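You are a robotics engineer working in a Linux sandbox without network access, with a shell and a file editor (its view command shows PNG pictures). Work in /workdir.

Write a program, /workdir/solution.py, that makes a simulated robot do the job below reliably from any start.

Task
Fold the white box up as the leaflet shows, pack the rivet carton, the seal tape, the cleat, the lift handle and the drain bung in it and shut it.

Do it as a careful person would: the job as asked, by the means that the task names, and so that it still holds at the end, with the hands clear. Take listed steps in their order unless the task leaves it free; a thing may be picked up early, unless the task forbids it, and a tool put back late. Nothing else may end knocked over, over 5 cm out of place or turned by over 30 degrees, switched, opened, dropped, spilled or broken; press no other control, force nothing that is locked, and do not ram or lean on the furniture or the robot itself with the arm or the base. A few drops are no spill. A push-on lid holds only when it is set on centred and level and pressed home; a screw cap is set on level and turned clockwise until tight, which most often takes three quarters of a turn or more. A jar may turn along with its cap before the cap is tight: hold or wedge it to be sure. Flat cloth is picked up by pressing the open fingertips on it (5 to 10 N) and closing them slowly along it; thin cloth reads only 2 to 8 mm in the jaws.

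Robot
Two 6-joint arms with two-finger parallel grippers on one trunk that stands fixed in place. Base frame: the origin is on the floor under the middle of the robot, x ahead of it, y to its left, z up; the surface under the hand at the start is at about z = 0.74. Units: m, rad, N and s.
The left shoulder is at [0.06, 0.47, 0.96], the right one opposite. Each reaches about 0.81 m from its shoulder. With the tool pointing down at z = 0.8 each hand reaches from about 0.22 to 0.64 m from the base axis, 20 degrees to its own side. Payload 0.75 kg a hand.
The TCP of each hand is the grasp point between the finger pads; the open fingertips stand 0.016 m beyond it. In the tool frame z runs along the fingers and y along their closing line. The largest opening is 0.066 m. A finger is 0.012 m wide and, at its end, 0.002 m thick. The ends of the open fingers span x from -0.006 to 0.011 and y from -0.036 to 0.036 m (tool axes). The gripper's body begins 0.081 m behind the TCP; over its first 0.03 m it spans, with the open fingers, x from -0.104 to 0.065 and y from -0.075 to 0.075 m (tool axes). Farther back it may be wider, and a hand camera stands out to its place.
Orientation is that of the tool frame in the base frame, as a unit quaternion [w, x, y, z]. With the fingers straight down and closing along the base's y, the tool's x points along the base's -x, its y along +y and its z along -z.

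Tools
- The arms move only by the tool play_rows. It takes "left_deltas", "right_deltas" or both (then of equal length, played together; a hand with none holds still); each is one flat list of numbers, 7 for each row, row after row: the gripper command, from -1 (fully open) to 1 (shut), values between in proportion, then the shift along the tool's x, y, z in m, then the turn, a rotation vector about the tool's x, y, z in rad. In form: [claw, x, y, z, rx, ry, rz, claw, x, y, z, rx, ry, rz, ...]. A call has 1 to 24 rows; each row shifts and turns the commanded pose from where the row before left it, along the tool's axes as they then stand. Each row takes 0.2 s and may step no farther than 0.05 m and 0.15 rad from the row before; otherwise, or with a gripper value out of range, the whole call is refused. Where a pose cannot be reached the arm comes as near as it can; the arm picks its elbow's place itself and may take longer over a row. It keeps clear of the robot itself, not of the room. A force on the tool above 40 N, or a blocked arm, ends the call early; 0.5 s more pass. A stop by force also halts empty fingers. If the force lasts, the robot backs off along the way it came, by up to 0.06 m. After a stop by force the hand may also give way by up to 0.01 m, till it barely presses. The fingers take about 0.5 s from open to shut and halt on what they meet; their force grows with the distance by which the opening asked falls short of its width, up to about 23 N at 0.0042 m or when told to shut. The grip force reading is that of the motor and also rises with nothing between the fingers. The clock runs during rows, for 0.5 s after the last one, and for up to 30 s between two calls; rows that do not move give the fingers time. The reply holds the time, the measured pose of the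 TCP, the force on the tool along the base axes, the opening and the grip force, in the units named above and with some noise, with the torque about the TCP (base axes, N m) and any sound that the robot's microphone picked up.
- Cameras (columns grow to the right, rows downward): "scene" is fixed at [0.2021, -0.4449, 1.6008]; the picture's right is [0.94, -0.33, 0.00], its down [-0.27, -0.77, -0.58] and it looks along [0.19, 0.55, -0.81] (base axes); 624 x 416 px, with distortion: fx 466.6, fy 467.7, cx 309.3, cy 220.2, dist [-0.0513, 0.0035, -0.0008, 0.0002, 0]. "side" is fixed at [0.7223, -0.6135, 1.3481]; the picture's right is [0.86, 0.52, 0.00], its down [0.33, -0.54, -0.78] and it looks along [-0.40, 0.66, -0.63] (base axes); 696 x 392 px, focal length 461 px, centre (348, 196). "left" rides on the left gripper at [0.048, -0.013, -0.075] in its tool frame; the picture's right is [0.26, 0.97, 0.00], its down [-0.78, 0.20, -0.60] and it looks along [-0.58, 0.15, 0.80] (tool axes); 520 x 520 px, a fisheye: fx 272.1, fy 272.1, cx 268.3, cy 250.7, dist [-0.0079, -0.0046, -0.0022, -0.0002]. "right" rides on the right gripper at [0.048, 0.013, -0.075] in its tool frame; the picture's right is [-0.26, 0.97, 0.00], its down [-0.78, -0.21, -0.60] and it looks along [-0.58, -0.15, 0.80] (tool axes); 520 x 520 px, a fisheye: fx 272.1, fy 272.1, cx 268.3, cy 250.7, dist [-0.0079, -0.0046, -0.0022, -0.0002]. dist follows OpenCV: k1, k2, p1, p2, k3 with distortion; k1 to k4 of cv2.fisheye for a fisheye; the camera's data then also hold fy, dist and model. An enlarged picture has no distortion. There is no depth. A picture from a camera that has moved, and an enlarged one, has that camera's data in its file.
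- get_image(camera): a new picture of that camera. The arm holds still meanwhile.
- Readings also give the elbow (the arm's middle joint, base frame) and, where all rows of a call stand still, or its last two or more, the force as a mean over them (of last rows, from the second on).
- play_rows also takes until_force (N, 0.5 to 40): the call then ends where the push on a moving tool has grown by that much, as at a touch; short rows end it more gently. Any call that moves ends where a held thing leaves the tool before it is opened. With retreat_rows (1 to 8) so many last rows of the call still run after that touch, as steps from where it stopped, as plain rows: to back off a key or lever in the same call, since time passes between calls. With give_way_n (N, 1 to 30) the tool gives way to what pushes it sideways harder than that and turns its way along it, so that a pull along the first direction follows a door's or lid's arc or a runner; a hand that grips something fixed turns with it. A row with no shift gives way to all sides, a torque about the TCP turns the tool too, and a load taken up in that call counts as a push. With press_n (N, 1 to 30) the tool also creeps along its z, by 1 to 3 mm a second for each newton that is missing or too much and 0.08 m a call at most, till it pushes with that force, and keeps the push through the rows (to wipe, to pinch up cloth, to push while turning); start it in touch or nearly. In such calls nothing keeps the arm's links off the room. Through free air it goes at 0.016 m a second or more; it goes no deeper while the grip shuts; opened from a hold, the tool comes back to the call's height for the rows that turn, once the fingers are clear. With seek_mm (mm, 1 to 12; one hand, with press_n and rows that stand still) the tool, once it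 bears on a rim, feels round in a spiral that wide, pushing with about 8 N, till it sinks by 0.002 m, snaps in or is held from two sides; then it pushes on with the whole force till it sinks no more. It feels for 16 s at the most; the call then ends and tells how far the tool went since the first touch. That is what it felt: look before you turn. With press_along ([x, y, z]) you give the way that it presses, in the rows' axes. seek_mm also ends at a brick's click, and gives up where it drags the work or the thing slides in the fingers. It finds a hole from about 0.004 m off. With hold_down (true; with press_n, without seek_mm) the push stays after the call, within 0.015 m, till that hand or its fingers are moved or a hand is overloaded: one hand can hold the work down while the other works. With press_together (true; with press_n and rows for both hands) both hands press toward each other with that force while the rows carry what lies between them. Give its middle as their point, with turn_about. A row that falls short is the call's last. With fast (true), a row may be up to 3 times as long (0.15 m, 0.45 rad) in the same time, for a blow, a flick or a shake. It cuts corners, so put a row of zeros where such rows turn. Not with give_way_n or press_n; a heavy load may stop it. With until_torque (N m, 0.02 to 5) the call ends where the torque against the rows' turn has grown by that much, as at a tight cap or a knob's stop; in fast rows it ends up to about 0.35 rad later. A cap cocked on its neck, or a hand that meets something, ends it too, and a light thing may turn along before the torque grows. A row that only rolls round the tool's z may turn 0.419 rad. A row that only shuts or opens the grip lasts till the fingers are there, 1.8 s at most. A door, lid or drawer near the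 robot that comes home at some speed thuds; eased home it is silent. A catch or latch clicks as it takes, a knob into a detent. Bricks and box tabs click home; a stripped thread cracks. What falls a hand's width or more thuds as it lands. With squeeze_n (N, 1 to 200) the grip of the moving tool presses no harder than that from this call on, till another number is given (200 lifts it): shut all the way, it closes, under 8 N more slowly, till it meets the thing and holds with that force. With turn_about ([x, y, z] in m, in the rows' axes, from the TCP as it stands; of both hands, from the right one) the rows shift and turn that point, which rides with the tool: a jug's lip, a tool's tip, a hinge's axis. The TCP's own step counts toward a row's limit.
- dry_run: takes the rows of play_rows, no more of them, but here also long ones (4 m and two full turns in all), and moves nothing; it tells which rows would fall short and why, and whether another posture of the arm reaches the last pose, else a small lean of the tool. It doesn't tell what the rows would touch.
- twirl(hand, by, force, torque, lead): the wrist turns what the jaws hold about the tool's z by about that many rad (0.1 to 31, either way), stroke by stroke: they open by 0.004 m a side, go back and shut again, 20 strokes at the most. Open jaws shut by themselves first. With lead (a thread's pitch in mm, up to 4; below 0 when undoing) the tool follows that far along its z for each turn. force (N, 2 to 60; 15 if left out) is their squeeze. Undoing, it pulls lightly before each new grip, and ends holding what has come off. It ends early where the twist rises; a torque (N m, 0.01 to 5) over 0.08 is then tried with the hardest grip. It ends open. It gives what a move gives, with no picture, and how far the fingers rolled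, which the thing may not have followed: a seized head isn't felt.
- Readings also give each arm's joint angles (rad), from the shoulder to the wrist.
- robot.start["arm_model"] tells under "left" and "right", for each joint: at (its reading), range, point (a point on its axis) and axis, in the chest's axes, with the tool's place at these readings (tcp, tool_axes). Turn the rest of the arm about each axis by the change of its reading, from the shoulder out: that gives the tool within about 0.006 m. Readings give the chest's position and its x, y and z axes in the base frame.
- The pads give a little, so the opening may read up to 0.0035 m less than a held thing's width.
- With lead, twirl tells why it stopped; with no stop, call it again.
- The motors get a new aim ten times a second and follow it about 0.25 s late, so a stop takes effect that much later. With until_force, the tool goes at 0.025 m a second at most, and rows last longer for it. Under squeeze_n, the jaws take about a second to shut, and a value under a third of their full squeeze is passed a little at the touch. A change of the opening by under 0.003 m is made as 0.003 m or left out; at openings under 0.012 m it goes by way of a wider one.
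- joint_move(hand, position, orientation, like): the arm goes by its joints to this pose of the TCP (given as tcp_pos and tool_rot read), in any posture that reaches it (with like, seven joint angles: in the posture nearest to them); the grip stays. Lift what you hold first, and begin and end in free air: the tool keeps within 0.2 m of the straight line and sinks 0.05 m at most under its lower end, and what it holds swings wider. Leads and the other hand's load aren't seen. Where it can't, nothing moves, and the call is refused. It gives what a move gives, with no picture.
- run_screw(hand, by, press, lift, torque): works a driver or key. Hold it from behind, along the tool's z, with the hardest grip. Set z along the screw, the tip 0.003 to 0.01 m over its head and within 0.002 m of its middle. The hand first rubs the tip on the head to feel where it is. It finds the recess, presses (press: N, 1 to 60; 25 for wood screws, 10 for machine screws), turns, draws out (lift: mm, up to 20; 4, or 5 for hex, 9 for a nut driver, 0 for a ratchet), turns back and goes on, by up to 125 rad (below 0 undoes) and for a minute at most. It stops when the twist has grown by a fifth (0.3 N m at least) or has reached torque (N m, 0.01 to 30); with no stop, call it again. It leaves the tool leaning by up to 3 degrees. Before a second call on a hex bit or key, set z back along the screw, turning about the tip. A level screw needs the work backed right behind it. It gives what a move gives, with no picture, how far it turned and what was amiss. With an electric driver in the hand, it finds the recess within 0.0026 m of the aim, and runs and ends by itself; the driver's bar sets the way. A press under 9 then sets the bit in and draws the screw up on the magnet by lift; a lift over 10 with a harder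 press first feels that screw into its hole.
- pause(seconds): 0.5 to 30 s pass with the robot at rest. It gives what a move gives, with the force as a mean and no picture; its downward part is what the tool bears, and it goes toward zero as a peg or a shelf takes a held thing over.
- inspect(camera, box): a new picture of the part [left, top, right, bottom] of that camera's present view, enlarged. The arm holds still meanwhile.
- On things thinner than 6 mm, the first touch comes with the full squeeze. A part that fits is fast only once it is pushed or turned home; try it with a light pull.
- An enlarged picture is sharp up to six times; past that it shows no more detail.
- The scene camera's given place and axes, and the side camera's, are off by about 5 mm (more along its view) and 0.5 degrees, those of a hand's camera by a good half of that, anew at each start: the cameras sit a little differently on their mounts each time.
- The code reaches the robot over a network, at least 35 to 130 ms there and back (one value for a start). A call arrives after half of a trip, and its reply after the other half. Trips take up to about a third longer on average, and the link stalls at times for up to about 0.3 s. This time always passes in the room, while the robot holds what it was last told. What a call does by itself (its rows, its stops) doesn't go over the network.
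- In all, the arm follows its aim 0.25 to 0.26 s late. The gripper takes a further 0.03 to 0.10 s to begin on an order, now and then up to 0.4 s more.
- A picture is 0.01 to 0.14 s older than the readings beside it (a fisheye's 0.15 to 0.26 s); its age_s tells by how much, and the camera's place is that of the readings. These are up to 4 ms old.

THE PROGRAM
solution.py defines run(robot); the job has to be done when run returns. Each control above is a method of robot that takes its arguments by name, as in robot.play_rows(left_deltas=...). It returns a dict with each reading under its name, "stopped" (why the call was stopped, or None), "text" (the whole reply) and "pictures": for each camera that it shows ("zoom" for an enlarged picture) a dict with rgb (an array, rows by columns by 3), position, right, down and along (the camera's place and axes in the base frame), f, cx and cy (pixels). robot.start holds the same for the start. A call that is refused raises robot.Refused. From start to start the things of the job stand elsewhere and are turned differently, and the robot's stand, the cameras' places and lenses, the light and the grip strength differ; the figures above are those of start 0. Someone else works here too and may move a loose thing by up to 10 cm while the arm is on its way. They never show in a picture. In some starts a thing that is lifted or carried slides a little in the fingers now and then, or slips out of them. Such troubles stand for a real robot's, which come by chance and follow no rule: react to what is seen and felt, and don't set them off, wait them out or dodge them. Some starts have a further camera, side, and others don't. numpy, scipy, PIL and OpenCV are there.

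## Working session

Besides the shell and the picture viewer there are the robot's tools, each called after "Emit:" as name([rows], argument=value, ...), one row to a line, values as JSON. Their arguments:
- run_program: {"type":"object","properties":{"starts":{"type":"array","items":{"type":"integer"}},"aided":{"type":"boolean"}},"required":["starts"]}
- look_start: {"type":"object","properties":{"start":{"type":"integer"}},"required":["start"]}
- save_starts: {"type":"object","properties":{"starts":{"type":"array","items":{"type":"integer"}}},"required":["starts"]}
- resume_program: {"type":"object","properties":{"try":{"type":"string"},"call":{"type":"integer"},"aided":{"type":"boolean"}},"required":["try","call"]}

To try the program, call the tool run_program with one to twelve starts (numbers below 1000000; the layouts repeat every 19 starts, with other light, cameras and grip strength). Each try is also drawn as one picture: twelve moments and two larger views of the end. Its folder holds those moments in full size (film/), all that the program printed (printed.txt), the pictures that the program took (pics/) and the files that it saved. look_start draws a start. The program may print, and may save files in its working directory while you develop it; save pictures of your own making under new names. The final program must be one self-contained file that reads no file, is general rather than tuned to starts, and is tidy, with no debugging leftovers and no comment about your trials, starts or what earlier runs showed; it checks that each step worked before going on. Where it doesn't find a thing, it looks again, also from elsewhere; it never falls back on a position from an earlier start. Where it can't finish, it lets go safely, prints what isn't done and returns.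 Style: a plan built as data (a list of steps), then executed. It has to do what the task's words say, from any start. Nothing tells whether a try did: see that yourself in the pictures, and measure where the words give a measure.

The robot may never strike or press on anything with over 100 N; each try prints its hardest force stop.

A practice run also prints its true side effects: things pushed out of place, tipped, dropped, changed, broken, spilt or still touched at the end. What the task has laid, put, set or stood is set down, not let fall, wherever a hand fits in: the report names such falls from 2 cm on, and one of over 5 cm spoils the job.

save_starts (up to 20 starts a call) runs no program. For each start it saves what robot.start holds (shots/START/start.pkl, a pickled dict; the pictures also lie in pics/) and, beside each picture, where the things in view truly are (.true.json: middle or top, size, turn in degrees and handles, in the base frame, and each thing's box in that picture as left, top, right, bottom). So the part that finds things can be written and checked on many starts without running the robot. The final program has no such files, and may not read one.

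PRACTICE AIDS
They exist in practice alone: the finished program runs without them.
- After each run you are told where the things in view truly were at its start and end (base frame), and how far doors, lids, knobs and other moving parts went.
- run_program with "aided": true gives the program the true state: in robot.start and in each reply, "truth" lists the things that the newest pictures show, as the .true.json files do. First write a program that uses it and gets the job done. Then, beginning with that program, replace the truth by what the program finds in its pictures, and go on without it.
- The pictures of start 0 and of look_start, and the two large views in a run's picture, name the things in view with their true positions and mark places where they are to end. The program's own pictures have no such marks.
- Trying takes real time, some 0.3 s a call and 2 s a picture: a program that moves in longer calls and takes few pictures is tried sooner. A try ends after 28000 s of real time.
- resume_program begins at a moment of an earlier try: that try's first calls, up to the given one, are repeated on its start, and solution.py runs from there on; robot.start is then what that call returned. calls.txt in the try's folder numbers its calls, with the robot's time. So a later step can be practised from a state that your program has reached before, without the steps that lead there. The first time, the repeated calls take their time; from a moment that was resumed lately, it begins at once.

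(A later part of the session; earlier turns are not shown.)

```bash
cd /workdir && cp dev/job.py dev/job_old.py && cat > dev/job.py <<'E'


# ---------------------------------------------------------------- the job
PARK = {"left": Goal([0.26, 0.42, 1.05], DOWN, OPEN), "right": Goal([0.27, -0.40, 1.03], DOWN, OPEN)}
# Where the hands look from: place, lean, its heading, the camera's side. First round the blank, then over the table.
ROUND_BLANK = {
    "left": [((0, 0.10, 0.20), 0, 0, 180), ((0, 0.12, 0.15), 30, -60, 110), ((0.04, 0.04, 0.14), 30, 20, 120),
             ((0, 0, 0.14), 10, -45, 60), ((-0.05, 0.04, 0.14), 30, -140, 100), ((0, -0.02, 0.18), 10, 120, 220)],
    "right": [((0, -0.24, 0.20), 5, 90, 230), ((0, -0.16, 0.14), 35, 70, 270), ((0.05, -0.20, 0.13), 35, 10, 240),
              ((0, -0.12, 0.13), 50, 70, 150), ((-0.05, -0.18, 0.13), 35, 140, 300), ((0, -0.24, 0.12), 10, 60, 280)]}
OVER_TABLE = {
    "left": [((0.46, 0.08, 0.17), 10, -45, 140)],
    "right": [((0.47, -0.08, 0.17), 15, 45, 100), ((0.55, -0.20, 0.17), 10, 30, 190), ((0.35, -0.22, 0.17), 0, 0, 180)]}


class Job:
    def __init__(self, robot):
        self.rig, self.box, self.taken_at = Rig(robot), None, {}
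        self.things = {entry[0]: Thing(*entry) for entry in THINGS}

    # ------------------------------------------------------------ looking
    def tour(self, hand, stations, origin=(0, 0)):
        views = []
        for place, tilt, heading, side in stations:
            goal = Goal(np.add([*origin, TABLE], place), aim(lean(tilt, heading), x=level(side)), OPEN)
            self.rig.move(speed=0.2, rest=2, **{hand: self.rig.way(hand, self.rig.goal[hand], goal)})
            views.append(self.rig.look(hand))
            self.rig.learn_trim(hand)
        return views

    def survey(self):
        """Find the blank, calibrate arms and cameras on it, and find what else is on the table."""
        rig = self.rig
        rig.move(speed=0.2, **PARK)
        fixed, own = [rig.look(name) for name in rig.lenses if name not in HANDS], []
        rough = find_blank(fixed + [View(rig.robot.start["pictures"]["left"], "left")], [0.4, 0.1], 0.3,
                           np.radians(np.arange(-180, 180, 5)))[1]
        for h, farthest in zip(HANDS, (0.25, 0.16)):
            origin = np.clip(rough.t[:2, 3], (0.34, 0.05), (0.40, farthest))
            views = self.tour(h, ROUND_BLANK[h], origin) + self.tour(h, OVER_TABLE[h])
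            rig.cal.mount[h] = find_mount(views, rig.cal.mount[h])
            rig.move(speed=0.2, **{h: PARK[h]})
            own += views
        box, used = rig.cal.add(fixed + own, rough)
        require(min(map(used.count, HANDS)) >= 3, "the blank was not seen well")
        for view in own:
            rig.place(view)
        self.box, overhead = box, Overhead(own)
        self.note_things(overhead)
        rig.ground.survey(overhead, box, self.loose_things())

    def loose_things(self, but=None):
        return [t for t in self.things.values() if t.t is not None and t is not but]

    def note_things(self, overhead):
        for thing in self.things.values():
            score, t = thing.find(overhead, (0.48, -0.12), 0.3)
            thing.t = t if score > SEEN else None
            note_thing(thing, score, t)

    def pictures(self, hands, margin):
        balls = box_balls(self.box)[:, :3]
        middle = (balls.min(0) + balls.max(0)) / 2
        radius = np.linalg.norm(balls - middle, axis=1).max() + margin
        return [self.rig.look(name) if name in HANDS else self.rig.look(name, middle, radius)
                for name in self.rig.lenses if name in hands or name not in HANDS]

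    def watch(self, *hands, shift=0.012, loose=None):
        """Fit the box to new pictures from the fixed cameras and these hands."""
        box, views = self.box.copy(), self.pictures(hands, shift)
        matched, sought = locate(box, views, shift, loose or {})
        compare(box, views, matched, sought, loose)
        require(matched.sum() > max(60, 0.35 * sought.sum()), "the box is not seen where it should be")
        self.box = box

    def find_box(self, creases):
        """Look for the box far and wide, from one side after another."""
        loose = {name: (-10, 125) for name in creases}
        for heading in (0, 50, -50):
            x, y = np.clip(self.box.t[:2, 3], (0.3, 0.05), (0.42, 0.3))
            self.tour("left", [((x, y + 0.1, 0.25), 15, -60, 150 + heading)])
            self.tour("right", [((x, y - 0.22, 0.2), 30, 70, 250 + heading)])
            with contextlib.suppress(Trouble):
                return self.watch(*HANDS, shift=0.13, loose=loose)
        raise Trouble("the box was not found")

    # ------------------------------------------------------------ small moves
    def local(self, hand):
        """The fingertips in the box's axes (mm)."""
        return (self.rig.tip(hand)[:3, 3] - [*self.box.t[:2, 3], TABLE]) @ rz(self.box.yaw) * 1000

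    def go(self, hand, goal, above=0.0):
        self.rig.travel(hand, goal.but(UP * above, push=(0, 0, 0)), box_balls(self.box))

    def park(self, *hands):
        for h in hands or HANDS:
            if np.linalg.norm(self.rig.goal[h].p - PARK[h].p) > 0.01:
                self.go(h, PARK[h])

    def press(self, **goals):
        for h, goal in goals.items():
            self.go(h, goal, 0.012)
            self.rig.settle(h, 0.002, tries=2)
        self.rig.move(speed=0.04, **goals)

    def hold(self, goal):
        if np.linalg.norm(goal.p - self.rig.goal["right"].p) > 0.012:
            self.press(right=goal)

    def lift(self, *hands, by=0.05):
        self.rig.move(rest=1, **{h: [self.rig.here(h), self.rig.here(h).but(UP * by)] for h in hands})

    def take(self, hand, goal, gap, thick=BOARD):
        """Come in with open jaws and shut them on board of that thickness."""
        self.rig.move(speed=0.07, **{hand: goal.but(gap=gap)})
        require(np.linalg.norm(self.rig.miss(hand)) < 0.009, "the fingers met something")
        self.rig.settle(hand, 0.002, tries=2)
        self.rig.move(rest=2, **{hand: goal})
        require(0.3 * thick < self.rig.gap(hand) < thick + 0.003, "the fingers missed the board")

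    def let_go(self, hand, gap, back=0.04):
        here = self.rig.here(hand).but(gap=gap)
        self.rig.move(rest=1, **{hand: [here, here, here, backed(here, back)]})

    def hold_tray(self):
        if np.linalg.norm(wall_grip(self.box).p - self.rig.goal["right"].p) > 0.02:
            self.go("right", backed(wall_grip(self.box), 0.055, 0.04))
            self.watch("right")
            self.take("right", wall_grip(self.box), 0.04, 3 * BOARD)
            self.rig.move(right=self.rig.goal["right"].but(push=-4 * UP))

    def leave_tray(self):
        if np.linalg.norm(wall_grip(self.box).p - self.rig.goal["right"].p) < 0.02:
            self.let_go("right", 0.03, 0.06)

    # ------------------------------------------------------------ making room
    def best_place(self, paths, wanted=0.006):
        """The place for the box, near where it lies, that leaves the hands most room for their paths."""
        rig, now = self.rig, np.array([*self.box.t[:2, 3], self.box.yaw])

        def merit(p, least):
            cost, balls = 0.012 * np.linalg.norm((p - now) * [1, 1, 0.15]), box_balls(self.box.put(*p), 0.015)
            room = wanted if p is now else min(wanted, rig.ground.room(balls) - 0.003, off_deck(balls) - 0.003)
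            for path in paths(self.box.put(*p)) if room - cost > least else ():
                room = min(room, rig.room(**path)) if room - cost > least else room
            return room - cost

        stay = merit(now, -1)
        best = stay + 0.002, now
        if stay < 0.001:
            grid = list(itertools.product(np.arange(0.30, 0.47, 0.03), np.arange(0.06, 0.31, 0.04), (-0.4, -0.2, 0, 0.2)))
            steps = np.array(list(itertools.product((-1, 0, 1), repeat=3))) * [0.01, 0.014, 0.07]
            for k in range(3):
                for p in best[1] + steps / k if k else np.array(grid):
                    best = max(best, (merit(p, best[0]), p), key=first)
            note_place(stay, best, paths)
        return self.box.put(*best[1])

    def make_room(self, paths):
        """Bring the box to where the hands have room for these paths."""
        goal = self.best_place(paths)
        for _ in range(4):
            step = difference(goal.t, self.box.t)
            if np.linalg.norm(step * [1, 1, 1, 0, 0, 0.15]) < 0.008:
                return
            way = [self.box.put(*(self.box.t[:2, 3] + k * step[:2]), self.box.yaw + k * step[5]) for k in np.linspace(0, 1, 6)]
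            sides = [s for s in SIDES if self.box[SIDES[s]] > 75]
            self.leave_tray()
            self.drag(way, sides) if sides else self.slide(way)

    def slide(self, way):
        """Slide the flat blank with both hands pressing on it."""
        rig = self.rig
        pads = rig.roomiest({"left": [pin(box, u, v, 20, heading, 7) for box in way]}
                            for v in (150, 40) for u in (0, 50) for heading in (-70, -110))
        pads |= rig.roomiest({"right": [pin(box, u, -155, tilt, heading, 6) for box in way]}
                             for tilt in (20, 30, 38) for u in (0, -50, 50) for heading in (70, 45, 95))
        self.press(**{h: pads[h][0] for h in HANDS})
        drag = {h: 3.5 * unit(pads[h][-1].p - pads[h][0].p) for h in HANDS}
        rig.move(speed=0.14, **{h: [g.but(0.08 * (g.p - pads[h][0].p), push=g.push + drag[h]) for g in pads[h][1:]] for h in HANDS})
        self.box = way[-1]
        self.lift(*HANDS, by=0.08)
        self.watch(*HANDS, shift=0.035)

    def drag(self, way, sides):
        """Move the box by one of its upright sides."""
        self.park("right")
        path = self.rig.roomiest({"left": [side_grip(box, s, tilt) for box in way]} for tilt in (0, 20) for s in sides)["left"]
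        self.go("left", backed(path[0], 0.05, 0.034))
        self.take("left", path[0], 0.034)
        self.rig.move(left=[g.but(UP * 0.001) for g in path])
        self.box = way[-1]
        self.let_go("left", 0.034, 0.09)
        self.watch("left", shift=0.025)

    # ------------------------------------------------------------ folding
    def fold_side(self, s):
        name = SIDES[s]

        def paths(box):
            yield {"left": [side_push(box, s, 19, 10), side_push(box, s, 150)], "right": front_pins(box)[0]}
            if box[name] < 14:
                yield {"left": [ear_skim(box, s, 106, -144)] + ear_roll(box, s, (25, 48))}

        if self.box[name] < 82:
            self.make_room(paths)
            if self.box[name] < 14:
                self.start_side(s)
            self.raise_side(s)
        require(self.box[name] > 80, "the side does not stay up")

    def start_side(self, s):
        """Pinch the side's front ear by its edges and roll it up, so that the side stays off the table."""
        rig, name = self.rig, SIDES[s]
        self.park("right")
        self.go("left", ear_skim(self.box, s, 106, -144), 0.014)
        self.watch("left")
        rig.move(speed=0.03, left=[ear_skim(self.box, s, 106, -144), ear_skim(self.box, s, 102, -143)])
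        rig.settle("left", 0.001, (1, 0, 1))
        rig.move(speed=0.03, left=ear_skim(self.box, s, 102, -129.5))
        rig.move(speed=0.03, left=rig.goal["left"].but(push=-5 * UP))
        rig.move(rest=2, left=ear_pinch(self.box, s, 104, -130.5).but(gap=0.03))
        show("pinch", "left")
        require(rig.gap("left") > 0.033, "the ear was not pinched")
        self.box.t[:2, 3] += (rig.tip("left")[:3, 3] - ear_pinch(self.box, s).p)[:2]
        rig.move(speed=0.06, left=ear_roll(self.box, s, (8, 18, 28, 38, 48)), rest=5)
        rig.move(speed=0.06, left=ear_roll(self.box, s, (38, 28)) + [ear_roll(self.box, s, [22])[0].but(gap=0.048)], rest=1)
        self.box[name] = 20
        self.go("left", side_push(self.box, s, 20, 12), 0.05)
        self.watch("left", shift=0.025, loose={name: (0, 40)})
        require(self.box[name] > 12, "the side did not come off the table")

    def raise_side(self, s):
        """Push the side over, well past upright, so that it springs back to upright."""
        rig, name, start = self.rig, SIDES[s], min(self.box[SIDES[s]], 80)
        self.go("left", side_push(self.box, s, start, 12), 0.04)
        self.hold(front_pins(self.box)[0])
        rig.move(speed=0.07, left=[side_push(self.box, s, start, 12)]
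                 + [side_push(self.box, s, a) for a in np.linspace(start, 155, 10)])
        for angle in range(159, 176, 4):
            show("over", "left")
            if self.local("left")[2] > 19:
                rig.move(rest=2, left=side_push(self.box, s, angle))
        rig.wait(2)
        show("over", "left"), peek()
        rig.move(speed=0.08, left=[side_push(self.box, s, a, 4) for a in (125, 105, 86)] + [side_push(self.box, s, 70, 10)])
        self.box[name] = 87
        self.lift("left", by=0.07)
        self.watch("left", loose={name: (10, 120), ear_name(s, -1): (-50, 10), ear_name(s, 1): (-50, 10)})

    def fold_ear(self, s, end):
        rig, name = self.rig, ear_name(s, end)

        def hands(box):
            path = ear_turn(box, s, end, np.linspace(box[name], 155, 10))
            return rig.roomiest({"left": path, "right": goal} for goal in front_pins(box))

        if self.box[name] < 75:
            self.make_room(lambda box: [hands(box)])
            self.hold(hands(self.box)["right"])
            path = hands(self.box)["left"]
            self.go("left", path[0].but(gap=0.036), 0.035)
            self.take("left", path[0], 0.036)
            rig.move(speed=0.07, rest=12, left=path)
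            rig.move(speed=0.07, left=ear_turn(self.box, s, end, (140, 120, 105, 90)))
            self.box[name] = 88
            self.let_go("left", 0.025, 0.07)
            self.watch("left", loose={name: (-30, 120)})
        require(self.box[name] > 70, "the ear does not stay in")

    def raise_front(self):
        """Lift the box by a side, get a finger under the front wall, press the floor down and push the wall up."""
        rig = self.rig
        if self.box["front"] < 40:
            self.make_room(lambda box: [{"left": side_grip(box, 1), "right": wall_lift(box, 25, 70)},
                                        {"left": floor_pin(box), "right": [wall_lift(box, a) for a in (25, 60, 100)]}])
            side = side_grip(self.box, 1)
            self.go("right", wall_lift(self.box, 25, 60))
            self.go("left", backed(side, 0.05, 0.034))
            self.take("left", side, 0.034)
            rig.move(left=side.but(UP * 0.06))
            rig.move(right=wall_lift(self.box, 25))
            rig.move(left=side.but(UP * 0.014))
            self.let_go("left", 0.03, 0.05)
            self.press(left=floor_pin(self.box))
            self.box = self.box.copy({"front": 16, "top": 8, "inner": 6})
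            self.watch("left", shift=0.03, loose={"front": (0, 40)})
            require(self.box["front"] > 8, "the finger is not under the front wall")
            rig.move(speed=0.06, rest=18, right=[wall_lift(self.box, a) for a in range(30, 101, 10)])
            rig.move(right=[wall_lift(self.box, a) for a in range(90, 20, -15)] + [wall_lift(self.box, 25, 70)])
            self.box = self.box.copy({"front": 52, "top": 0, "inner": 0})
            self.lift("left", by=0.08)
            self.watch("left", loose={"front": (0, 90)})
        require(self.box["front"] > 38, "the front wall does not stay up")

    def roll_front(self):
        """Lead the inner wall over the top, pinch the double wall shut and ease off, so that the tabs find their slots."""
        rig = self.rig
        if self.box["front"] < 80:
            self.make_room(lambda box: [{"left": floor_pin(box), "right": roll_path(box)[::5]},
                                        {"right": [wall_pinch(box, 5, 15, 30), wall_pinch(box, -12, 35, 36)]}])
            self.press(left=floor_pin(self.box))
            self.go("right", backed(roll_path(self.box)[0], 0.01))
            self.watch("left")
            rig.move(speed=0.05, right=roll_path(self.box))
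            show("rolled", "right"), peek(0, -60, 0.13)
            self.lift("left", by=0.1)
            self.park("left")
            rig.move(right=[wall_pinch(self.box, 5, 15, 32).but(-0.003 * UP), wall_pinch(self.box, -12, 35, 36)])
            rig.settle("right", 0.002)
            show("tilted", "right"), peek(0, -60, 0.13)
            rig.move(rest=5, right=wall_pinch(self.box, -12, 35, 0))
            show("shut", "right"), peek(0, -60, 0.13)
            require(rig.gap("right") < 0.013, "the double wall did not shut")
            rig.move(rest=2, right=wall_pinch(self.box, -5, 35, 0).but(push=-8 * UP))
            for squeeze in (12, 8, 5, 3):
                rig.move(rest=6, squeeze=squeeze, right=rig.goal["right"])
            self.box = self.box.copy({"front": 90, "top": 81, "inner": 99})
            self.let_go("right", 0.04, 0.09)
            self.watch("right", shift=0.02, loose={"front": (30, 95)})
        require(self.box["front"] > 80, "the front wall sprang back")

    def lock_front(self):
        """Press the wall's top till both tabs have clicked."""
        for u, force in ((-10, 9), (-55, 14), (50, 14), (0, 24)):
            if self.rig.clicks < 2:
                self.press(**self.rig.roomiest({h: ridge_press(self.box, u, tilt * SIDE[h], force)}
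                                               for tilt in (0, -12, -24) for h in HANDS[::-1]))
                show("ridge"), peek(0, -60, 0.13)
                self.park("left")
        require(self.rig.clicks >= 2, "the tabs did not click")
        self.box.lock()

    def stand_lid(self):
        """Tip the tray so that the flap comes off the table, and lift the lid by it till the back wall's crease gives."""
        rig = self.rig

        def paths(box):
            flap = flap_turn(pitched(box, 19), [(0, 0, 0)])[0]
            return [{"right": [wall_grip(box), wall_grip(pitched(box, 22))], "left": [backed(flap, 0.04, 0.064), flap]},
                    {"right": wall_grip(box), "left": flap_turn(box, [(35, 0, 0), (60, 7, 0), (90, 14, 0)])}]

        if self.box["back"] < 28:
            self.make_room(paths)
            self.hold_tray()
            flat, back = self.box, self.box["back"]
            rig.move(rest=1, right=[wall_grip(pitched(flat, a)).but(push=-3 * UP) for a in (7, 15, 22)])
            self.box = pitched(flat, 20)
            self.go("left", backed(flap_turn(self.box, [(back, 0, 0)])[0], 0.04, 0.064))
            self.watch("left", loose={"back": (back - 12, back + 12)})
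            self.take("left", flap_turn(self.box, [self.box.lid_angles])[0], 0.064)
            steps = [(pitched(self.box, 19 - 19 * k), (35 * k, 0, 0)) for k in (0.33, 0.66, 1)]
            rig.move(right=[wall_grip(box).but(push=-4 * UP) for box, _ in steps],
                     left=[flap_turn(box, [angles])[0] for box, angles in steps])
            self.box = pitched(self.box, 0)
            rig.move(rest=12, left=flap_turn(self.box, np.linspace((35, 0, 0), (90, 14, 0), 6)))
            rig.move(left=flap_turn(self.box, np.linspace((90, 14, 0), (45, 0, 0), 5)))
            self.box["back"] = 40
            self.let_go("left", 0.05)
            self.watch("left", loose={"back": (0, 80)})
        require(self.box["back"] > 26, "the lid does not stay off the table")

    def fold_wing(self, s):
        """Turn the wing in by its faces."""
        rig, name = self.rig, SIDES[s] + " wing"

        def path(box, count):
            return wing_turn(box, s, np.linspace(box[name], 138, count))

        if self.box[name] < 60:
            self.make_room(lambda box: [{"right": wall_grip(box), "left": [backed(path(box, 1)[0], 0.05, 0.05)] + path(box, 4)}])
            self.hold_tray()
            self.go("left", backed(path(self.box, 1)[0], 0.05, 0.05))
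            self.watch("left", loose={"back": (20, 65)})
            self.take("left", path(self.box, 1)[0], 0.05)
            rig.move(speed=0.07, rest=8, left=path(self.box, 9))
            rig.move(speed=0.07, left=wing_turn(self.box, s, (120, 105, 90, 78)))
            self.box[name] = 75
            self.let_go("left", 0.025, 0.06)
            self.watch("left", loose={"back": (20, 65), name: (0, 110)})
        require(self.box[name] > 55, "the wing does not stay up")

    def crease_wing(self, s):
        """Pinch the wing down on the lid, so that it springs back to square."""
        rig, name = self.rig, SIDES[s] + " wing"

        def path(box, count):
            return wing_pinch(box, s, np.linspace(min(box[name], 90), 165, count))

        self.make_room(lambda box: [{"right": wall_grip(box), "left": [backed(path(box, 1)[0], 0.105, OPEN)] + path(box, 3)}])
        self.hold_tray()
        self.go("left", backed(path(self.box, 1)[0], 0.105, OPEN))
        self.watch("left", loose={"back": (20, 65)})
        rig.move(speed=0.07, left=path(self.box, 1)[0].but(gap=OPEN))
        rig.settle("left", 0.002, tries=2)
        rig.move(speed=0.05, rest=14, left=path(self.box, 7))
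        pinched = rig.gap("left")
        show(name, "left"), peek(0, 100, 0.16, w=80)
        rig.move(speed=0.07, left=wing_pinch(self.box, s, (145, 125, 105, 90)))
        self.box[name] = 93
        self.let_go("left", OPEN, 0.105)
        require(pinched < 0.019, "the wing was not pinched flat")

    def fold_flap(self):
        rig = self.rig

        def path(box, count):
            return flap_turn(box, np.linspace(box.lid_angles, (35, 0, 118), count))

        if self.box["flap"] < 55:
            self.make_room(lambda box: [{"right": wall_grip(box), "left": [backed(path(box, 1)[0], 0.04, 0.05)] + path(box, 4)}])
            self.hold_tray()
            self.go("left", backed(path(self.box, 1)[0], 0.04, 0.05))
            self.watch("left", loose={"back": (15, 65)})
            self.take("left", path(self.box, 1)[0], 0.05)
            rig.move(rest=12, left=path(self.box, 9))
            rig.move(left=flap_turn(self.box, np.linspace((35, 0, 118), (42, 0, 66), 5)))
            self.box["flap"] = 66
            self.let_go("left", 0.03)
            self.watch("left", loose={"back": (10, 80), "flap": (0, 110)})
        self.leave_tray()
        require(self.box["flap"] > 50, "the flap does not stay up")

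    # ------------------------------------------------------------ packing
    def ready_tray(self):
        """Bring the tray within the right hand's reach."""
        def paths(box):
            return [{"right": at(box, (*place, 6), lean(26, 90), 270, 30)} for place in ((68, 0), (-67, 0), (-23, 42))]

        self.make_room(paths)
        self.park()

    def seek_thing(self, thing, places):
        """Look for a thing from above each of these places in turn, then all over the table."""
        for p in places:
            (hand, goal), = self.rig.roomiest({h: look_down(h, p, tilt)} for tilt in (0, 20, 40) for h in HANDS[::-1]).items()
            self.park(OTHER[hand])
            self.go(hand, goal)
            if self.sight(thing, hand, p):
                return
        self.park()
        views = [view for h in HANDS for view in self.tour(h, OVER_TABLE[h]) + (self.park(h) or [])]
        self.note_things(Overhead(views))
        require(thing.t is not None, f"the {thing.name} was not found")

    def sight(self, thing, hand, near):
        score, t = thing.find(Overhead([self.rig.look(hand)]), near, 0.12)
        thing.t = t if score > SEEN else None
        note_thing(thing, score, t)
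        return score > SEEN

    def pack(self, name):
        rig, thing = self.rig, self.things[name]
        for _ in range(8):
            if thing.t is None:
                self.seek_thing(thing, [])
            rig.ground.mark(self.loose_things(but=thing))
            planned, (hand, grip, place) = thing.t, Packer(rig, self.box, thing).plan()
            print("   plan", hand, grip, in_tray(self.box, place))
            self.park(OTHER[hand])
            self.go(hand, grasp(thing, thing.t, *grip).but(gap=OPEN), CARRY)
            if not self.sight(thing, hand, planned[:3, 3]):
                self.seek_thing(thing, [planned[:3, 3]])
            elif thing.align(planned) and self.shift(thing, hand, grip, place) and in_tray(self.box, place):
                del self.things[name]
                return
        raise Trouble(f"the {name} could not be held")

    def shift(self, thing, hand, grip, place):
        """Take a thing and set it down at a place; tells whether it got there."""
        rig, width = self.rig, thing.width(grip[0])
        take, drop = grasp(thing, thing.t, *grip), grasp(thing, place, *grip).but(gap=0)

        def held():
            return abs(rig.gap(hand) - width) < 0.3 * width + 0.003

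        rig.move(**{hand: take.but(UP * 0.028)})
        rig.settle(hand, 0.0015, tries=2)
        rig.move(speed=0.05, **{hand: take})
        show("take", hand)
        require(rig.miss(hand)[2] > -0.007, "the fingers met something")
        rig.move(rest=7, squeeze=thing.squeeze, **{hand: take.but(gap=0)})
        self.taken_at[hand], rig.lost_at = take, take.p
        show("shut", hand)
        for path in ([take.but(UP * CARRY, gap=0)], rig.way(hand, take.but(UP * CARRY), drop.but(UP * CARRY), level=True)):
            if held():
                rig.move(speed=0.12, squeeze=thing.squeeze, **{hand: path})
        if held():
            rig.settle(hand, 0.0015, tries=2, squeeze=thing.squeeze)
            peek(r=0, cams=[hand])
            rig.move(speed=0.05, squeeze=thing.squeeze, **{hand: drop})
        show("drop", hand)
        arrived = held()
        del self.taken_at[hand]
        here = rig.here(hand).but(gap=rig.gap(hand) + 0.007)
        rig.move(**{hand: [here] * 4 + [here.but(UP * CARRY * arrived)]})
        thing.t = place
        if not arrived:
            self.seek_thing(thing, [rig.lost_at])
        return arrived

    # ------------------------------------------------------------ shutting
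    def shut_lid(self):
        """Raise the back wall, fold the lid down with the wings inside, tuck the flap in and press the lid home."""
        rig = self.rig
        rig.ground.mark(self.loose_things())
        self.make_room(lambda box: [{"left": lid_raise(box)[::3], "right": wall_stop(box)},
                                    {"left": [lid_push(box, a, 60) for a in (62, 68, 81)],
                                     "right": [flap_push(box, *a) for a in ((62, 64), (68, 116), (80, 102))]}])
        self.go("left", lid_raise(self.box)[0])
        self.go("right", wall_stop(self.box), 0.03)
        self.watch(*HANDS, loose={"back": (15, 80)})
        box = self.box
        self.press(right=wall_stop(box))
        rig.move(speed=0.08, left=lid_raise(box))
        rig.move(speed=0.04, left=[lid_push(box, a, 60) for a in np.linspace(max(box["lid"], 30), 62, 4)])
        show("62"), peek(0, 0, 0.15, w=50)
        require(rig.miss("left")[2] > -0.012, "the wings did not go in")
        rig.move(right=[wall_stop(box).but(push=(0, 0, 0))] + [at(box, (0, -105, z), lean(50, 90), 180, 0) for z in (70, 115)]
                 + [flap_push(box, 62, min(box["flap"], 90), 8)])
        rig.move(speed=0.04, left=[lid_push(box, a, 60) for a in (62, 64, 66, 68)],
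                 right=[flap_push(box, *a) for a in np.linspace((62, min(box["flap"], 90)), (68, 116), 4)])
        show("tuck"), peek(r=0, cams=["right"])
        rig.move(speed=0.03, left=[lid_push(box, a, 60) for a in (74, 81)], right=[flap_push(box, *a) for a in ((74, 110), (80, 102))])
        show("in"), peek(r=0, cams=["right"])
        tucked = rig.miss("left")[2] > -0.007
        rig.move(right=[at(box, (0, -110, 70), lean(50, 90), 180, 0), at(box, (0, -150, 80), lean(50, 90), 180, 60)])
        require(tucked, "the flap did not go in")
        rig.move(speed=0.04, rest=3, left=lid_push(box, 90, 60, 20))
        show("down"), peek(r=0, cams=["right"])
        self.box = box.copy({"back": 88, "lid": 92, "flap": 88})
        self.lift("left", by=0.12)
        rig.wait(3)
        peek(0, 0, 0.15, w=50)

    # ------------------------------------------------------------ when a step has failed
    def stand_back(self):
        """Set down what is held, let go and take the hands away."""
        rig = self.rig
        for h in HANDS:
            with contextlib.suppress(Trouble):
                if h in self.taken_at:
                    back = self.taken_at.pop(h).but(gap=0)
                    above = rig.goal[h].but(UP * max(back.p[2] + CARRY - rig.goal[h].p[2], 0))
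                    rig.move(squeeze=7, **{h: [above] + rig.way(h, above, back.but(UP * CARRY), level=True) + [back]})
            with contextlib.suppress(Trouble):
                if np.linalg.norm(rig.goal[h].p - PARK[h].p) > 0.01:
                    self.let_go(h, min(rig.gap(h) + 0.016, OPEN), 0.06)
        if self.box:
            self.box = pitched(self.box, 0)
            self.park()


FRONT, LID = ["front", "top", "inner"], ["back", "lid", "flap"]
# Each step: what it is, how it is done and with what, and the creases that it may have moved if it fails.
PLAN = [
    ("find the blank and the things", Job.survey, (), []),
    *[(f"fold the {SIDES[s]} side up", Job.fold_side, (s,), [SIDES[s], ear_name(s, -1), ear_name(s, 1)]) for s in (1, -1)],
    *[(f"fold the {ear_name(*ear)} in", Job.fold_ear, ear, [ear_name(*ear)]) for ear in ((-1, 1), (1, 1), (1, -1), (-1, -1))],
    ("raise the front wall", Job.raise_front, (), ["front"]),
    ("roll the inner wall over", Job.roll_front, (), FRONT),
    ("press the tabs home", Job.lock_front, (), []),
    ("lift the lid off the table", Job.stand_lid, (), ["back"]),
    *[(f"{verb} the {SIDES[s]} wing", step, (s,), ["back", SIDES[s] + " wing"])
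      for s in (1, -1) for verb, step in (("fold", Job.fold_wing), ("crease", Job.crease_wing))],
    ("fold the flap", Job.fold_flap, (), LID),
    ("bring the tray near the things", Job.ready_tray, (), []),
    *[(f"pack the {entry[0]}", Job.pack, entry[:1], []) for entry in THINGS],
    ("shut the lid", Job.shut_lid, (), LID),
    ("take the hands away", Job.park, (), []),
]
E
cat > /tmp/e.py <<'E'
exec(open('/workdir/dev/ed.py').read())
ed('base','import functools','import contextlib\nimport functools')
put('moves','''
def side_grip(box, s, tilt=0):
    return at(box, (101.5 * s, -15, 24), lean(tilt, -90), -90, 0)


def wall_lift(box, angle, out=0):
    """The lower finger of the open hand under the front wall, which stands at angle."""
    v, up = polar(np.interp(angle, [25, 60], [68, 40]), angle) + polar(1.5, angle - 90)
    return at(box, (0, -76.5 - v - out, 1.5 + up + 0.25 * out), lean(45, 90), 180, 64, finger=-90)


def wall_roll(box, angle):
    """The far finger leads the inner wall over the top, through angle in all; the near one stays outside the wall."""
    up, v = polar(6.9, min(angle, 90)) + polar(37, angle) + polar(1.5 + 2.5 * (angle < 60), angle - 90)
    tilt = np.interp(angle, [100, 160], [25, 17])
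    gap = min(max(v + np.interp(angle, [90, 180], [18, 8]), 30 * (angle < 90)) / np.cos(np.radians(tilt)), 65)
    push = -UP * np.interp(angle, [40, 90, 150], [0, 5, 8])
    return at(box, (0, -76.5 + v, 50.6 + up), lean(tilt, 90), 180, gap, push, finger=90)


def roll_path(box):
    """From behind the leaning front wall till the inner wall hangs down inside."""
    start = max(box["top"] + box["inner"], 0)
    upright = wall_roll(box, start).but(push=(0, 0, 0))
    return ([upright.but(p=swung(box, "front", upright, a).p) for a in np.linspace(min(box["front"], 60) - 112, -12, 5)]
            + [wall_roll(box, a) for a in np.linspace(start, 155, 11)])


def wall_pinch(box, tilt, aside, gap):
    """The jaws slantwise over the double wall, so that shutting them lifts the inner wall's foot."""
    z = rx(np.radians(tilt)) @ lean(aside, 0)
    return at(box, (-3, -70 + 0.3 * min(tilt, 0), 7 + 0.1 * aside + 0.2 * abs(tilt)), z, 180, gap)


def ridge_press(box, u, tilt, force):
    return pin(box, u, -68, tilt, 90, force, 40).but(UP * 0.05)


def ear_skim(box, s, u, v):
    return ear_pinch(box, s, u, v, 50, 0).but(UP * 0.001)


def lid_raise(box):
    """From behind the open lid till the back wall stands and the lid begins to fold."""
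    if box["lid"] < 20:
        return ([lid_lift(box, box["back"], 15)] + [lid_lift(box, a) for a in np.linspace(box["back"], 90, 6)]
                + [lid_push(box, *a) for a in ((6, 100), (10, 60), (20, 58))])
    upright = lid_push(box, box["lid"], 60)
    return [upright.but(p=swung(box, "back", upright, a).p) for a in np.linspace(box["back"] - 115, 0, 7)]


def look_down(hand, p, tilt):
    """A place to look down on the table at p from."""
    heading = np.degrees(np.arctan2(*(p - shoulder(hand))[1::-1]))
    return Goal([*p[:2], TABLE] - 0.15 * lean(tilt, heading), aim(lean(tilt, heading), x=level(heading + 180)), OPEN)
''')
ed('moves','def lid_lift(box, angle, camera, clear=0)','def lid_lift(box, angle, clear=0)','lean(22, -90), camera, 50','lean(22, -90), -90, 50')
ed('vision','''        self.angles = np.zeros(len(NAMES))

''','''        self.angles, self.locked = np.zeros(len(NAMES)), {}

''','''other.t, other.angles = self.t.copy(), self.angles.copy()''','''other.t, other.angles, other.locked = self.t.copy(), self.angles.copy(), self.locked''',
'''    @property
    def yaw(self):''','''    def put(self, x, y, yaw):
        other = self.copy()
        other.t = Box(x, y, yaw).t
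        return other

    def lock(self):
        """From now on the tray is rigid."""
        self.locked = {name: 90 for name in NAMES if name.endswith(("front", "far", "ear"))} | {"top": 83, "inner": 97}
        self.angles = self.copy(self.locked).angles

    @property
    def lid_angles(self):
        return [self[name] for name in ("back", "lid", "flap")]

    @property
    def yaw(self):''','[5 if name in loose else 2.5 for','[0 if name in box.locked else 5 if name in loose else 2 for')
ed('rig','''    def way(self, hand, a, b):
        """Goals from a to b along which the joints turn evenly."""''','''    def way(self, hand, a, b, level=True):
        """Goals from a to b along which the joints turn evenly, and the height changes evenly."""''',
'''        return [Goal(t[:3, 3], t[:3, :3], b.gap) for t in tips] + [b]''',
'''        return [Goal([*t[:2, 3], z], t[:3, :3], b.gap) for t, z in zip(tips, np.linspace(a.p[2], b.p[2], n + 1)[1:])] + [b]''',
'axes=(1, 1, 1), tries=4):','axes=(1, 1, 1), tries=4, squeeze=200):','''-0.02, 0.02)}, **{hand''','''-0.02, 0.02)}, squeeze=squeeze,
                      **{hand''',
'''        view = View(pic, name, q)
        view.t, view.mount = t, self.cal.mount.get(name)
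        return view''','''        return self.place(View(pic, name, q))

    def place(self, view):
        view.t, view.mount = self.cal.camera(view.name, view.q, self.lenses[view.name].t), self.cal.mount.get(view.name)
        return view''')
ed('things','def ramp(','SEEN = 0.36\n\n\ndef ramp(','''    def masks(self''','''    def align(self, t):
        """Of the turns in which it looks the same, take the one nearest to t; tells whether it lies about there."""
        turns = np.radians(np.arange(0, 360, 1 if self.round else 360 if self.grip[0] else 180))
        self.t = max((self.t @ pose((0, 0, 0), rz(a)) for a in turns), key=lambda option: option[:3, 0] @ t[:3, 0])
        return np.linalg.norm(difference(self.t, t) * [1, 1, 1, 0, 0, 0.08]) < 0.01

    def masks(self''')
put('devtools','''
def compare(box, views, matched, sought, loose):
    T = [t for e in JOB.rig.robot.log[-len(views):] for t in e.get('truth') or []]
    JOB.rig.robot.truth = list({t['name']: t for t in T}.values()); old, JOB.box = JOB.box, box
    JOB.rig.robot.log[-1]['watch'] = (len(views), loose)
    print('    seen', JOB.rig.robot.n, f'{matched.sum()}/{sought.sum()}', *[f'{short(n)}~{JOB.box[n]:.0f}' for n in loose or ()], truth_line(True, loose or ())); JOB.box = old


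def truth_line(est=False, loose=()):
    out = []
    for t in JOB.rig.robot.truth or []:
        if t['name'] == 'white box':
            c = np.array(t['centre']); b = JOB.box
            out.insert(0, f"off{((c - b.t[:3, 3]) @ rz(b.yaw) * 1000).round().astype(int)[:2]}{t['yaw'] - np.degrees(b.yaw):.0f}" + (f" tilt {t['tilt']}" if t['tilt'] else ''))
        elif 'now' in t and t['name'][10:] in TRUE_NAME:
            n = TRUE_NAME[t['name'][10:]]; wrong = est and abs(JOB.box[n] - t['now']) > 4
            if abs(t['now'] - LAST.get(n, 0)) > 3 or wrong or n in loose: out.append(f"{short(n)}={t['now']:.0f}" + (f"({JOB.box[n]:.0f})" if wrong else '')); LAST[n] = t['now']
    return ' '.join(out[:1] + sorted(out[1:]))


def note_thing(thing, score, t):
    T = [x for e in JOB.rig.robot.log for x in e.get('truth') or [] if x['name'] == thing.name][-1:]
    print('    thing', JOB.rig.robot.n, thing.name, f'{score:.2f}', *[f"off{((x['centre'][:2] - t[:2, 3]) * 1000).round().astype(int)}{(x['yaw'] - np.degrees(np.arctan2(t[1, 0], t[0, 0])) + 90) % 180 - 90:.0f} tilt {x['tilt']}" for x in T])


def note_place(stay, best, paths):
    print('    place', round(stay * 1000), '>', round(best[0] * 1000), (best[1] * [1000, 1000, 57.3]).round(), [why(**p) for p in paths(JOB.box.put(*best[1]))])
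''')
s=open('/workdir/dev/devtools.py').read()
i=s.index('def truth_line(est=False):'); k=s.index('_move = Rig.move'); s=s[:i]+'LAST = {}\n'+s[k:]
open('/workdir/dev/devtools.py','w').write(s)
E
python3 /tmp/e.py; grep -n "def truth_line" dev/devtools.py
cat > dev/all.py <<'E'
def experiment(j):
    j.step = getattr(j, 'step', 0)
    while j.step < min(len(PLAN), UNTIL):
        what, step, args, creases = PLAN[j.step]
        for attempt in range(TRIES):
            try:
                if attempt:
                    j.stand_back()
                    if j.box: j.find_box(creases)
                step(j, *args); break
            except Trouble as e:
                print('  TROUBLE', j.rig.robot.n, what, '-', str(e)[:100], [f.name for f in traceback.extract_tb(e.__traceback__) if hasattr(Job, f.name)])
                if j.box: peek(0, 0, 0.25)
        else: return
        j.step += 1; snap(what)
UNTIL, TRIES = 99, 2
E
cat > dev/dry.py <<'E'
# python3 dev/dry.py STARTS : runs the plan with a perfect fake robot in the true world; prints places and clearance warnings
import sys,types,os
os.makedirs('/tmp/dry',exist_ok=True); src=open('/workdir/solution.py').read(); os.chdir('/tmp/dry')
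exec(compile(src,'/workdir/solution.py','exec')); exec(open('/workdir/dev/world.py').read())
OUT=[]
def print(*a,**k):
    if a[0].startswith('  ??'):
        if a[2][0]<-2: OUT.append(f"[{a[2][0]} {a[2][1]} {a[3]}]")
    elif 'place' in a[0]: OUT.append(f"{JOB.step}:{a[1]}>{a[3]}@{','.join(str(int(x)) for x in a[4])}"+(str(a[5]) if a[3]<0 else ''))
    elif 'plan' in a[0]: OUT.append(a[1][0]+('' if a[3] else '>'))
    else: OUT.append(' '.join(map(str,a)))
def _move(self,speed,rest,trims,squeeze,**paths):
    self.reply=dict(self.reply); self.robot.n+=1
    self.guard(self.stations({h: p if isinstance(p, list) else [p] for h, p in paths.items()},1))
    for h,p in paths.items():
        for g in p if isinstance(p,list) else [p]:
            if np.abs(self.joints_for(h,g)-self.joints_for(h,self.goal[h])).max()>2.2: OUT.append(f'[jump {h} {where()}]')
            self.goal[h]=g.but(gap=self.goal[h].gap if g.gap is None else g.gap)
        t=fk(h,self.joints_for(h,self.goal[h])); x,y,z,w=Rot.from_matrix(t[:3,:3]).as_quat()
        self.reply.update({h+'_tcp_pos':t[:3,3],h+'_tool_rot':[w,x,y,z]})
    if 'lock_front' in where(): self.clicks=2
def nothing(*a,**k): return True
def require(c,t):
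    if not c and 'no hand' in t: raise Trouble(t)
_shift=Job.shift
def shift(self,thing,hand,grip,place):
    self.rig.reply[hand+'_grip_width']=thing.width(grip[0]); return _shift(self,thing,hand,grip,place)
Job.shift=shift
Job.watch=Job.sight=show=peek=compare=Rig.wait=Rig.look=snap=nothing
TRIES=1
for s in map(int,sys.argv[1:]):
    t0=time.time(); spy=Spy(types.SimpleNamespace(start=pickle.load(open(f'/workdir/shots/{s}/start.pkl','rb')),Refused=Exception)); JOB=j=Job(spy); spy.rig=j.rig
    j.box,T=true_world(j.rig,s); j.things={t.name:t for t in T}; j.step=1; j.rig.move(**PARK); OUT.clear()
    experiment(j); builtins.print(s,*OUT,'cpu',round(time.time()-t0),flush=True)
E
python3 dev/mk.py all && python3 dev/dry.py 8 9
```

```text
32:def truth_line(est=False, loose=()):
8 1:-19>4@300,180,11 [-3 left deck fold_side>make_room>slide] [-3 left deck fold_side>make_room>slide>lift] 2:-43>2@445,220,-17 5:-6>6@445,246,-27 7:-19>5@430,194,-15 8:-19>5@385,100,7 [-31 the other arm lock_front>press>go]   TROUBLE 117 press the tabs home - no room (the other arm) ['lock_front', 'press', 'go'] cpu 9
9 1:-43>5@315,267,-6 [-9 right deck fold_side>make_room>slide>press>go] [-15 right deck fold_side>make_room>slide>press]   TROUBLE 4 fold the far side up - no room (right deck) ['fold_side', 'make_room', 'slide', 'press'] cpu 1
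```

```bash
cd /workdir && cat > /tmp/e.py <<'E'
exec(open('/workdir/dev/ed.py').read())
put('job','''
    def lock_front(self):
        """Press the wall's top till both tabs have clicked."""
        self.park("right")
        for u, force in ((0, 9), (-55, 14), (50, 14), (0, 24)):
            if self.rig.clicks < 2:
                self.press(**self.rig.roomiest({"left": ridge_press(self.box, u, tilt, force)} for tilt in (4, 12, 20)))
                show("ridge", "left"), peek(0, -60, 0.13)
        require(self.rig.clicks >= 2, "the tabs did not click")
        self.box.lock()
        self.park("left")
''')
ed('moves','pin(box, u, -68, tilt, 90, force, 40)','pin(box, u, -70, tilt, -90, force, 40, 0)')
ed('job','''        pads |= rig.roomiest({"right": [pin(box, u, -155, tilt, heading, 6) for box in way]}
                             for tilt in (20, 30, 38) for u in (0, -50, 50) for heading in (70, 45, 95))''',
'''        pads |= rig.roomiest({"right": [pin(box, u, v, tilt, heading, 6, 36) for box in way]} for v in (-155, -100)
                             for tilt in (20, 30, 38) for u in (0, -50, 70) for heading in (70, 45, 100, 125))''')
E
python3 /tmp/e.py; python3 dev/mk.py all && (python3 dev/dry.py 0 1 2 3 4 5 6 7 8 > /tmp/d1 & python3 dev/dry.py 9 10 11 12 13 14 15 16 17 18 > /tmp/d2; wait; cat /tmp/d1 /tmp/d2 | sed 's/make_room>//g; s/the other arm/arm/g; s/left/L/g; s/right/R/g' | cut -c1-520)
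```

```text
0 1:-19>5@295,180,5 2:-43>2@445,220,-17 5:-6>6@445,246,-27 7:-19>5@430,194,-15 8:-19>5@385,100,7 16:-19>5@355,67,-5 r r> r r r r cpu 16
1 2:-43>2@445,220,-17 5:-6>6@445,246,-27 7:-19>5@430,194,-15 8:-19>4@425,81,7 16:-19>5@375,53,-7 r r r r> r r cpu 14
2 1:-19>5@360,220,-21 2:-43>3@445,220,-17 5:-6>6@445,246,-27 7:-19>5@430,194,-15 8:-19>5@385,100,7 16:-19>5@355,67,-5 r r r> r r r cpu 15
3 1:-19>5@295,173,17 2:-37>3@405,220,0 7:-8>6@395,201,-6 8:-19>5@375,107,9 13:-1>6@375,107,4 [-42 arm fold_wing>hold_tray>go]   TROUBLE 140 fold the near wing - no room (arm) ['fold_wing', 'hold_tray', 'go'] cpu 6
4 1:-19>5@375,241,-17 2:-42>3@445,220,-17 5:-6>6@445,246,-27 7:-19>5@405,201,-13 8:-19>5@365,107,7 13:-1>6@370,107,4 [-42 arm fold_wing>hold_tray>go]   TROUBLE 148 fold the near wing - no room (arm) ['fold_wing', 'hold_tray', 'go'] cpu 9
5 1:-19>5@370,220,-27 2:-43>3@445,220,-17 5:-6>6@445,246,-27 7:-19>5@430,194,-15 8:-19>5@385,100,7 16:-19>5@355,67,-5 r r r r r cpu 14
6 1:-19>4@300,180,11 2:-43>2@445,220,-17 5:-6>6@445,246,-27 7:-19>5@430,194,-15 8:-19>5@385,100,7 16:-19>5@355,67,-5 r r r r r cpu 14
7 1:-19>5@315,194,17 2:-37>4@405,220,0 7:-8>6@395,201,-6 8:-19>5@355,107,6 13:-1>6@365,107,2 [-42 arm fold_wing>hold_tray>go]   TROUBLE 140 fold the near wing - no room (arm) ['fold_wing', 'hold_tray', 'go'] cpu 7
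8 1:-19>4@300,180,11 [-3 L deck fold_side>slide] [-3 L deck fold_side>slide>lift] 2:-43>2@445,220,-17 5:-6>6@445,246,-27 7:-19>5@430,194,-15 8:-19>5@385,100,7 16:-19>5@355,67,-5 r r r> r r r cpu 16
9 1:-43>5@315,267,-6 [-9 R joints fold_side>slide] [-9 R joints fold_side>slide>lift] [-3 R joints fold_side>start_side>park>go] 2:-43>-5@390,260,2['-4 R joints@0', '-2 L deck@0'] [-3 R joints fold_side>raise_side>hold>press>go] [-5 R joints fold_side>raise_side>hold>press] 6:-12>5@335,267,-2 [-3 L deck fold_ear>drag>let_go] [-10 L deck fold_ear>take]   TROUBLE 71 fold the near front ear in - no room (L deck) ['fold_ear', 'take'] cpu 4
10 1:-19>5@335,213,17 2:-35>4@405,220,0 7:-8>6@395,201,-6 8:-19>5@335,107,2 13:-1>6@345,107,-2 [-3 L deck fold_wing>drag>take] [-42 arm fold_wing>hold_tray>go]   TROUBLE 140 fold the near wing - no room (arm) ['fold_wing', 'hold_tray', 'go'] cpu 7
11 1:-19>1@375,260,-21 [-19 R joints fold_side>slide>press>go] [-19 R joints fold_side>slide>press] [-19 R joints fold_side>slide>press] [-19 R joints fold_side>slide>press] [-19 R joints fold_side>slide] 2:-43>3@445,220,-17 5:-6>6@445,246,-27 7:-19>4@430,201,-15 8:-19>3@405,100,9 16:-19>-1@335,74,4['3 R joints@0', '0 R things@0', '1 R things@0'] l> l   TROUBLE 183 pack the seal tape - no hand can get at the seal tape ['pack'] cpu 14
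12 1:-19>5@375,241,-17 2:-42>3@445,220,-17 5:-6>6@445,246,-27 7:-19>5@430,194,-15 8:-19>5@385,107,11 13:-1>6@385,107,6 [-42 arm fold_wing>hold_tray>go]   TROUBLE 148 fold the near wing - no room (arm) ['fold_wing', 'hold_tray', 'go'] cpu 9
13 1:-19>5@350,220,-19 2:-43>3@445,220,-17 5:-6>6@445,246,-27 7:-19>5@430,194,-15 8:-19>4@385,74,-5 16:-2>6@375,60,-9 r r r> r r r cpu 15
14 1:-9>5@375,241,-25 2:-43>3@395,220,5 6:-4>6@375,220,-2 8:-19>5@320,114,4 13:-7>6@325,114,-5 16:-14>5@345,74,-5 l> l l r r r cpu 13
15 1:-19>6@325,227,15 2:-37>4@405,220,0 7:-8>6@395,201,-6 8:-19>5@335,107,2 13:-1>6@345,107,-2 [-3 L deck fold_wing>drag>take] [-42 arm fold_wing>hold_tray>go]   TROUBLE 140 fold the near wing - no room (arm) ['fold_wing', 'hold_tray', 'go'] cpu 7
16 1:-19>5@360,220,-21 2:-43>3@445,220,-17 5:-6>6@445,246,-27 7:-19>5@430,194,-15 8:-19>5@375,107,9 13:-1>6@375,107,4 [-42 arm fold_wing>hold_tray>go]   TROUBLE 148 fold the near wing - no room (arm) ['fold_wing', 'hold_tray', 'go'] cpu 10
17 1:-1>5@315,194,17 2:-37>4@405,220,0 7:-8>6@395,201,-6 8:-19>5@335,107,2 13:-1>6@345,107,-2 [-3 L deck fold_wing>drag>take] [-42 arm fold_wing>hold_tray>go]   TROUBLE 140 fold the near wing - no room (arm) ['fold_wing', 'hold_tray', 'go'] cpu 7
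18 1:-19>6@335,213,17 2:-35>4@405,220,0 7:-8>6@395,201,-6 8:-19>5@355,100,2 16:-13>4@335,60,7 r r r> r r r> r cpu 13
```

```bash
cd /workdir && cat > /tmp/e.py <<'E'
exec(open('/workdir/dev/ed.py').read())
put('job','''
    def go(self, hand, goal, above=0.0):
        """Travel to a place in free air; the other hand gives way if it is idle."""
        rig, other = self.rig, self.rig.goal[OTHER[hand]]
        if other.gap > 0.02 and not other.push.any() and rig.rooms(**rig.goal | {hand: goal})["the other arm"] < 0.02:
            rig.travel(OTHER[hand], PARK[OTHER[hand]], box_balls(self.box))
        rig.travel(hand, goal.but(UP * above, push=(0, 0, 0)), box_balls(self.box))
''')
put('rig','''
    def rooms(self, **goals):
        arms = {h: (self.joints_for(h, g), OPEN if g.gap is None else g.gap) for h, g in goals.items()}
        out = rooms(self.ground, arms)
        for h, goal in goals.items():
            if out[h + " joints"] < -0.015:
                out[h + " joints"] -= np.linalg.norm((self.cal.tool(h, arms[h][0]) @ TIP)[:3, 3] - goal.p)
        return out
''')
ed('job','for tilt in (20, 30, 38) for u in (0, -50, 70)','for tilt in (20, 30, 38, 44) for u in (0, -60, 70)',
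'''            return rig.roomiest({"left": path, "right": goal} for goal in front_pins(box))''',
'''            return rig.roomiest({"left": [path[0].but(gap=0.036)] + path, "right": goal} for goal in front_pins(box))''',
'''            path = hands(self.box)["left"]
            self.go("left", path[0].but(gap=0.036), 0.035)''','''            opened, *path = hands(self.box)["left"]
            self.go("left", opened, 0.035)''',
'''            self.go("right", wall_lift(self.box, 25, 60))
            self.go("left", backed(side, 0.05, 0.034))
            self.take("left", side, 0.034)
''','''            self.go("left", backed(side, 0.05, 0.034))
            self.take("left", side, 0.034)
            self.go("right", wall_lift(self.box, 25, 60))
''','''            side = side_grip(self.box, 1)
''','''            side = side_grip(self.box, 1)
            self.park("right")
''')
E
python3 /tmp/e.py; python3 dev/mk.py all
cat > /tmp/p3.py <<'E'
exec(open('/workdir/dev/off.py').read()); exec(open('/workdir/dev/world.py').read())
b,things=true_world(rig,11)
for x,y,a in ((.335,.074,4),(.355,.067,-5),(.35,.1,-22)):
  box=Box(x,y,np.radians(a)).copy({n:90 for n in NAMES if n not in('base','lid')}).copy({'back':40,'flap':66})
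  for k,th in enumerate(things):
    rig.ground.mark(things[k+1:]); print(th.name,*[f'{h[0]}{g[0]}/{g[1]}' for h,g in Packer(rig,box,th).into_box if g[0]==0])
E
python3 /tmp/p3.py
```

```text
rivet carton l0/0 l0/-8 l0/8 r0/-16 l0/-16 r0/16 l0/16 r0/-24 l0/-24 r0/24 l0/24 r0/-32 r0/32
seal tape
cleat r0/-16 l0/-16
lift handle l0/0 l0/-8 l0/8 l0/-16 l0/16 r0/-24 r0/24
drain bung l0/0 l0/-8 l0/8 r0/-16 l0/-16 r0/16 l0/16 r0/-24 l0/-24 r0/24 l0/24 r0/32 l0/32
rivet carton l0/0 l0/-8 l0/8 r0/-16 l0/-16 r0/16 l0/16 r0/-24 l0/-24 r0/24 r0/-32 r0/32
seal tape r0/0 l0/0 r0/-8 l0/-8 r0/8 l0/8 r0/-16 l0/-16 r0/16 l0/16 r0/-24 l0/-24 r0/24 l0/24
cleat
lift handle l0/0 l0/-8 l0/8 l0/-16 r0/-24 r0/24
drain bung l0/0 l0/-8 l0/8 r0/-16 l0/-16 r0/16 l0/16 r0/-24 l0/-24 r0/24 l0/24 r0/32 l0/32
rivet carton l0/0 l0/-8 l0/8 l0/-16 l0/16 r0/-24 l0/-24 r0/24 l0/24 r0/-32 l0/-32 r0/32 l0/32
seal tape
cleat l0/0 l0/-8 l0/8 r0/-16 l0/-16 l0/16
lift handle l0/0 l0/-8 l0/8 l0/-16 l0/16 r0/-24 l0/-24 r0/24 l0/24
drain bung l0/0 l0/-8 l0/8 l0/-16 l0/16 r0/-24 l0/-24 l0/24 l0/32
```

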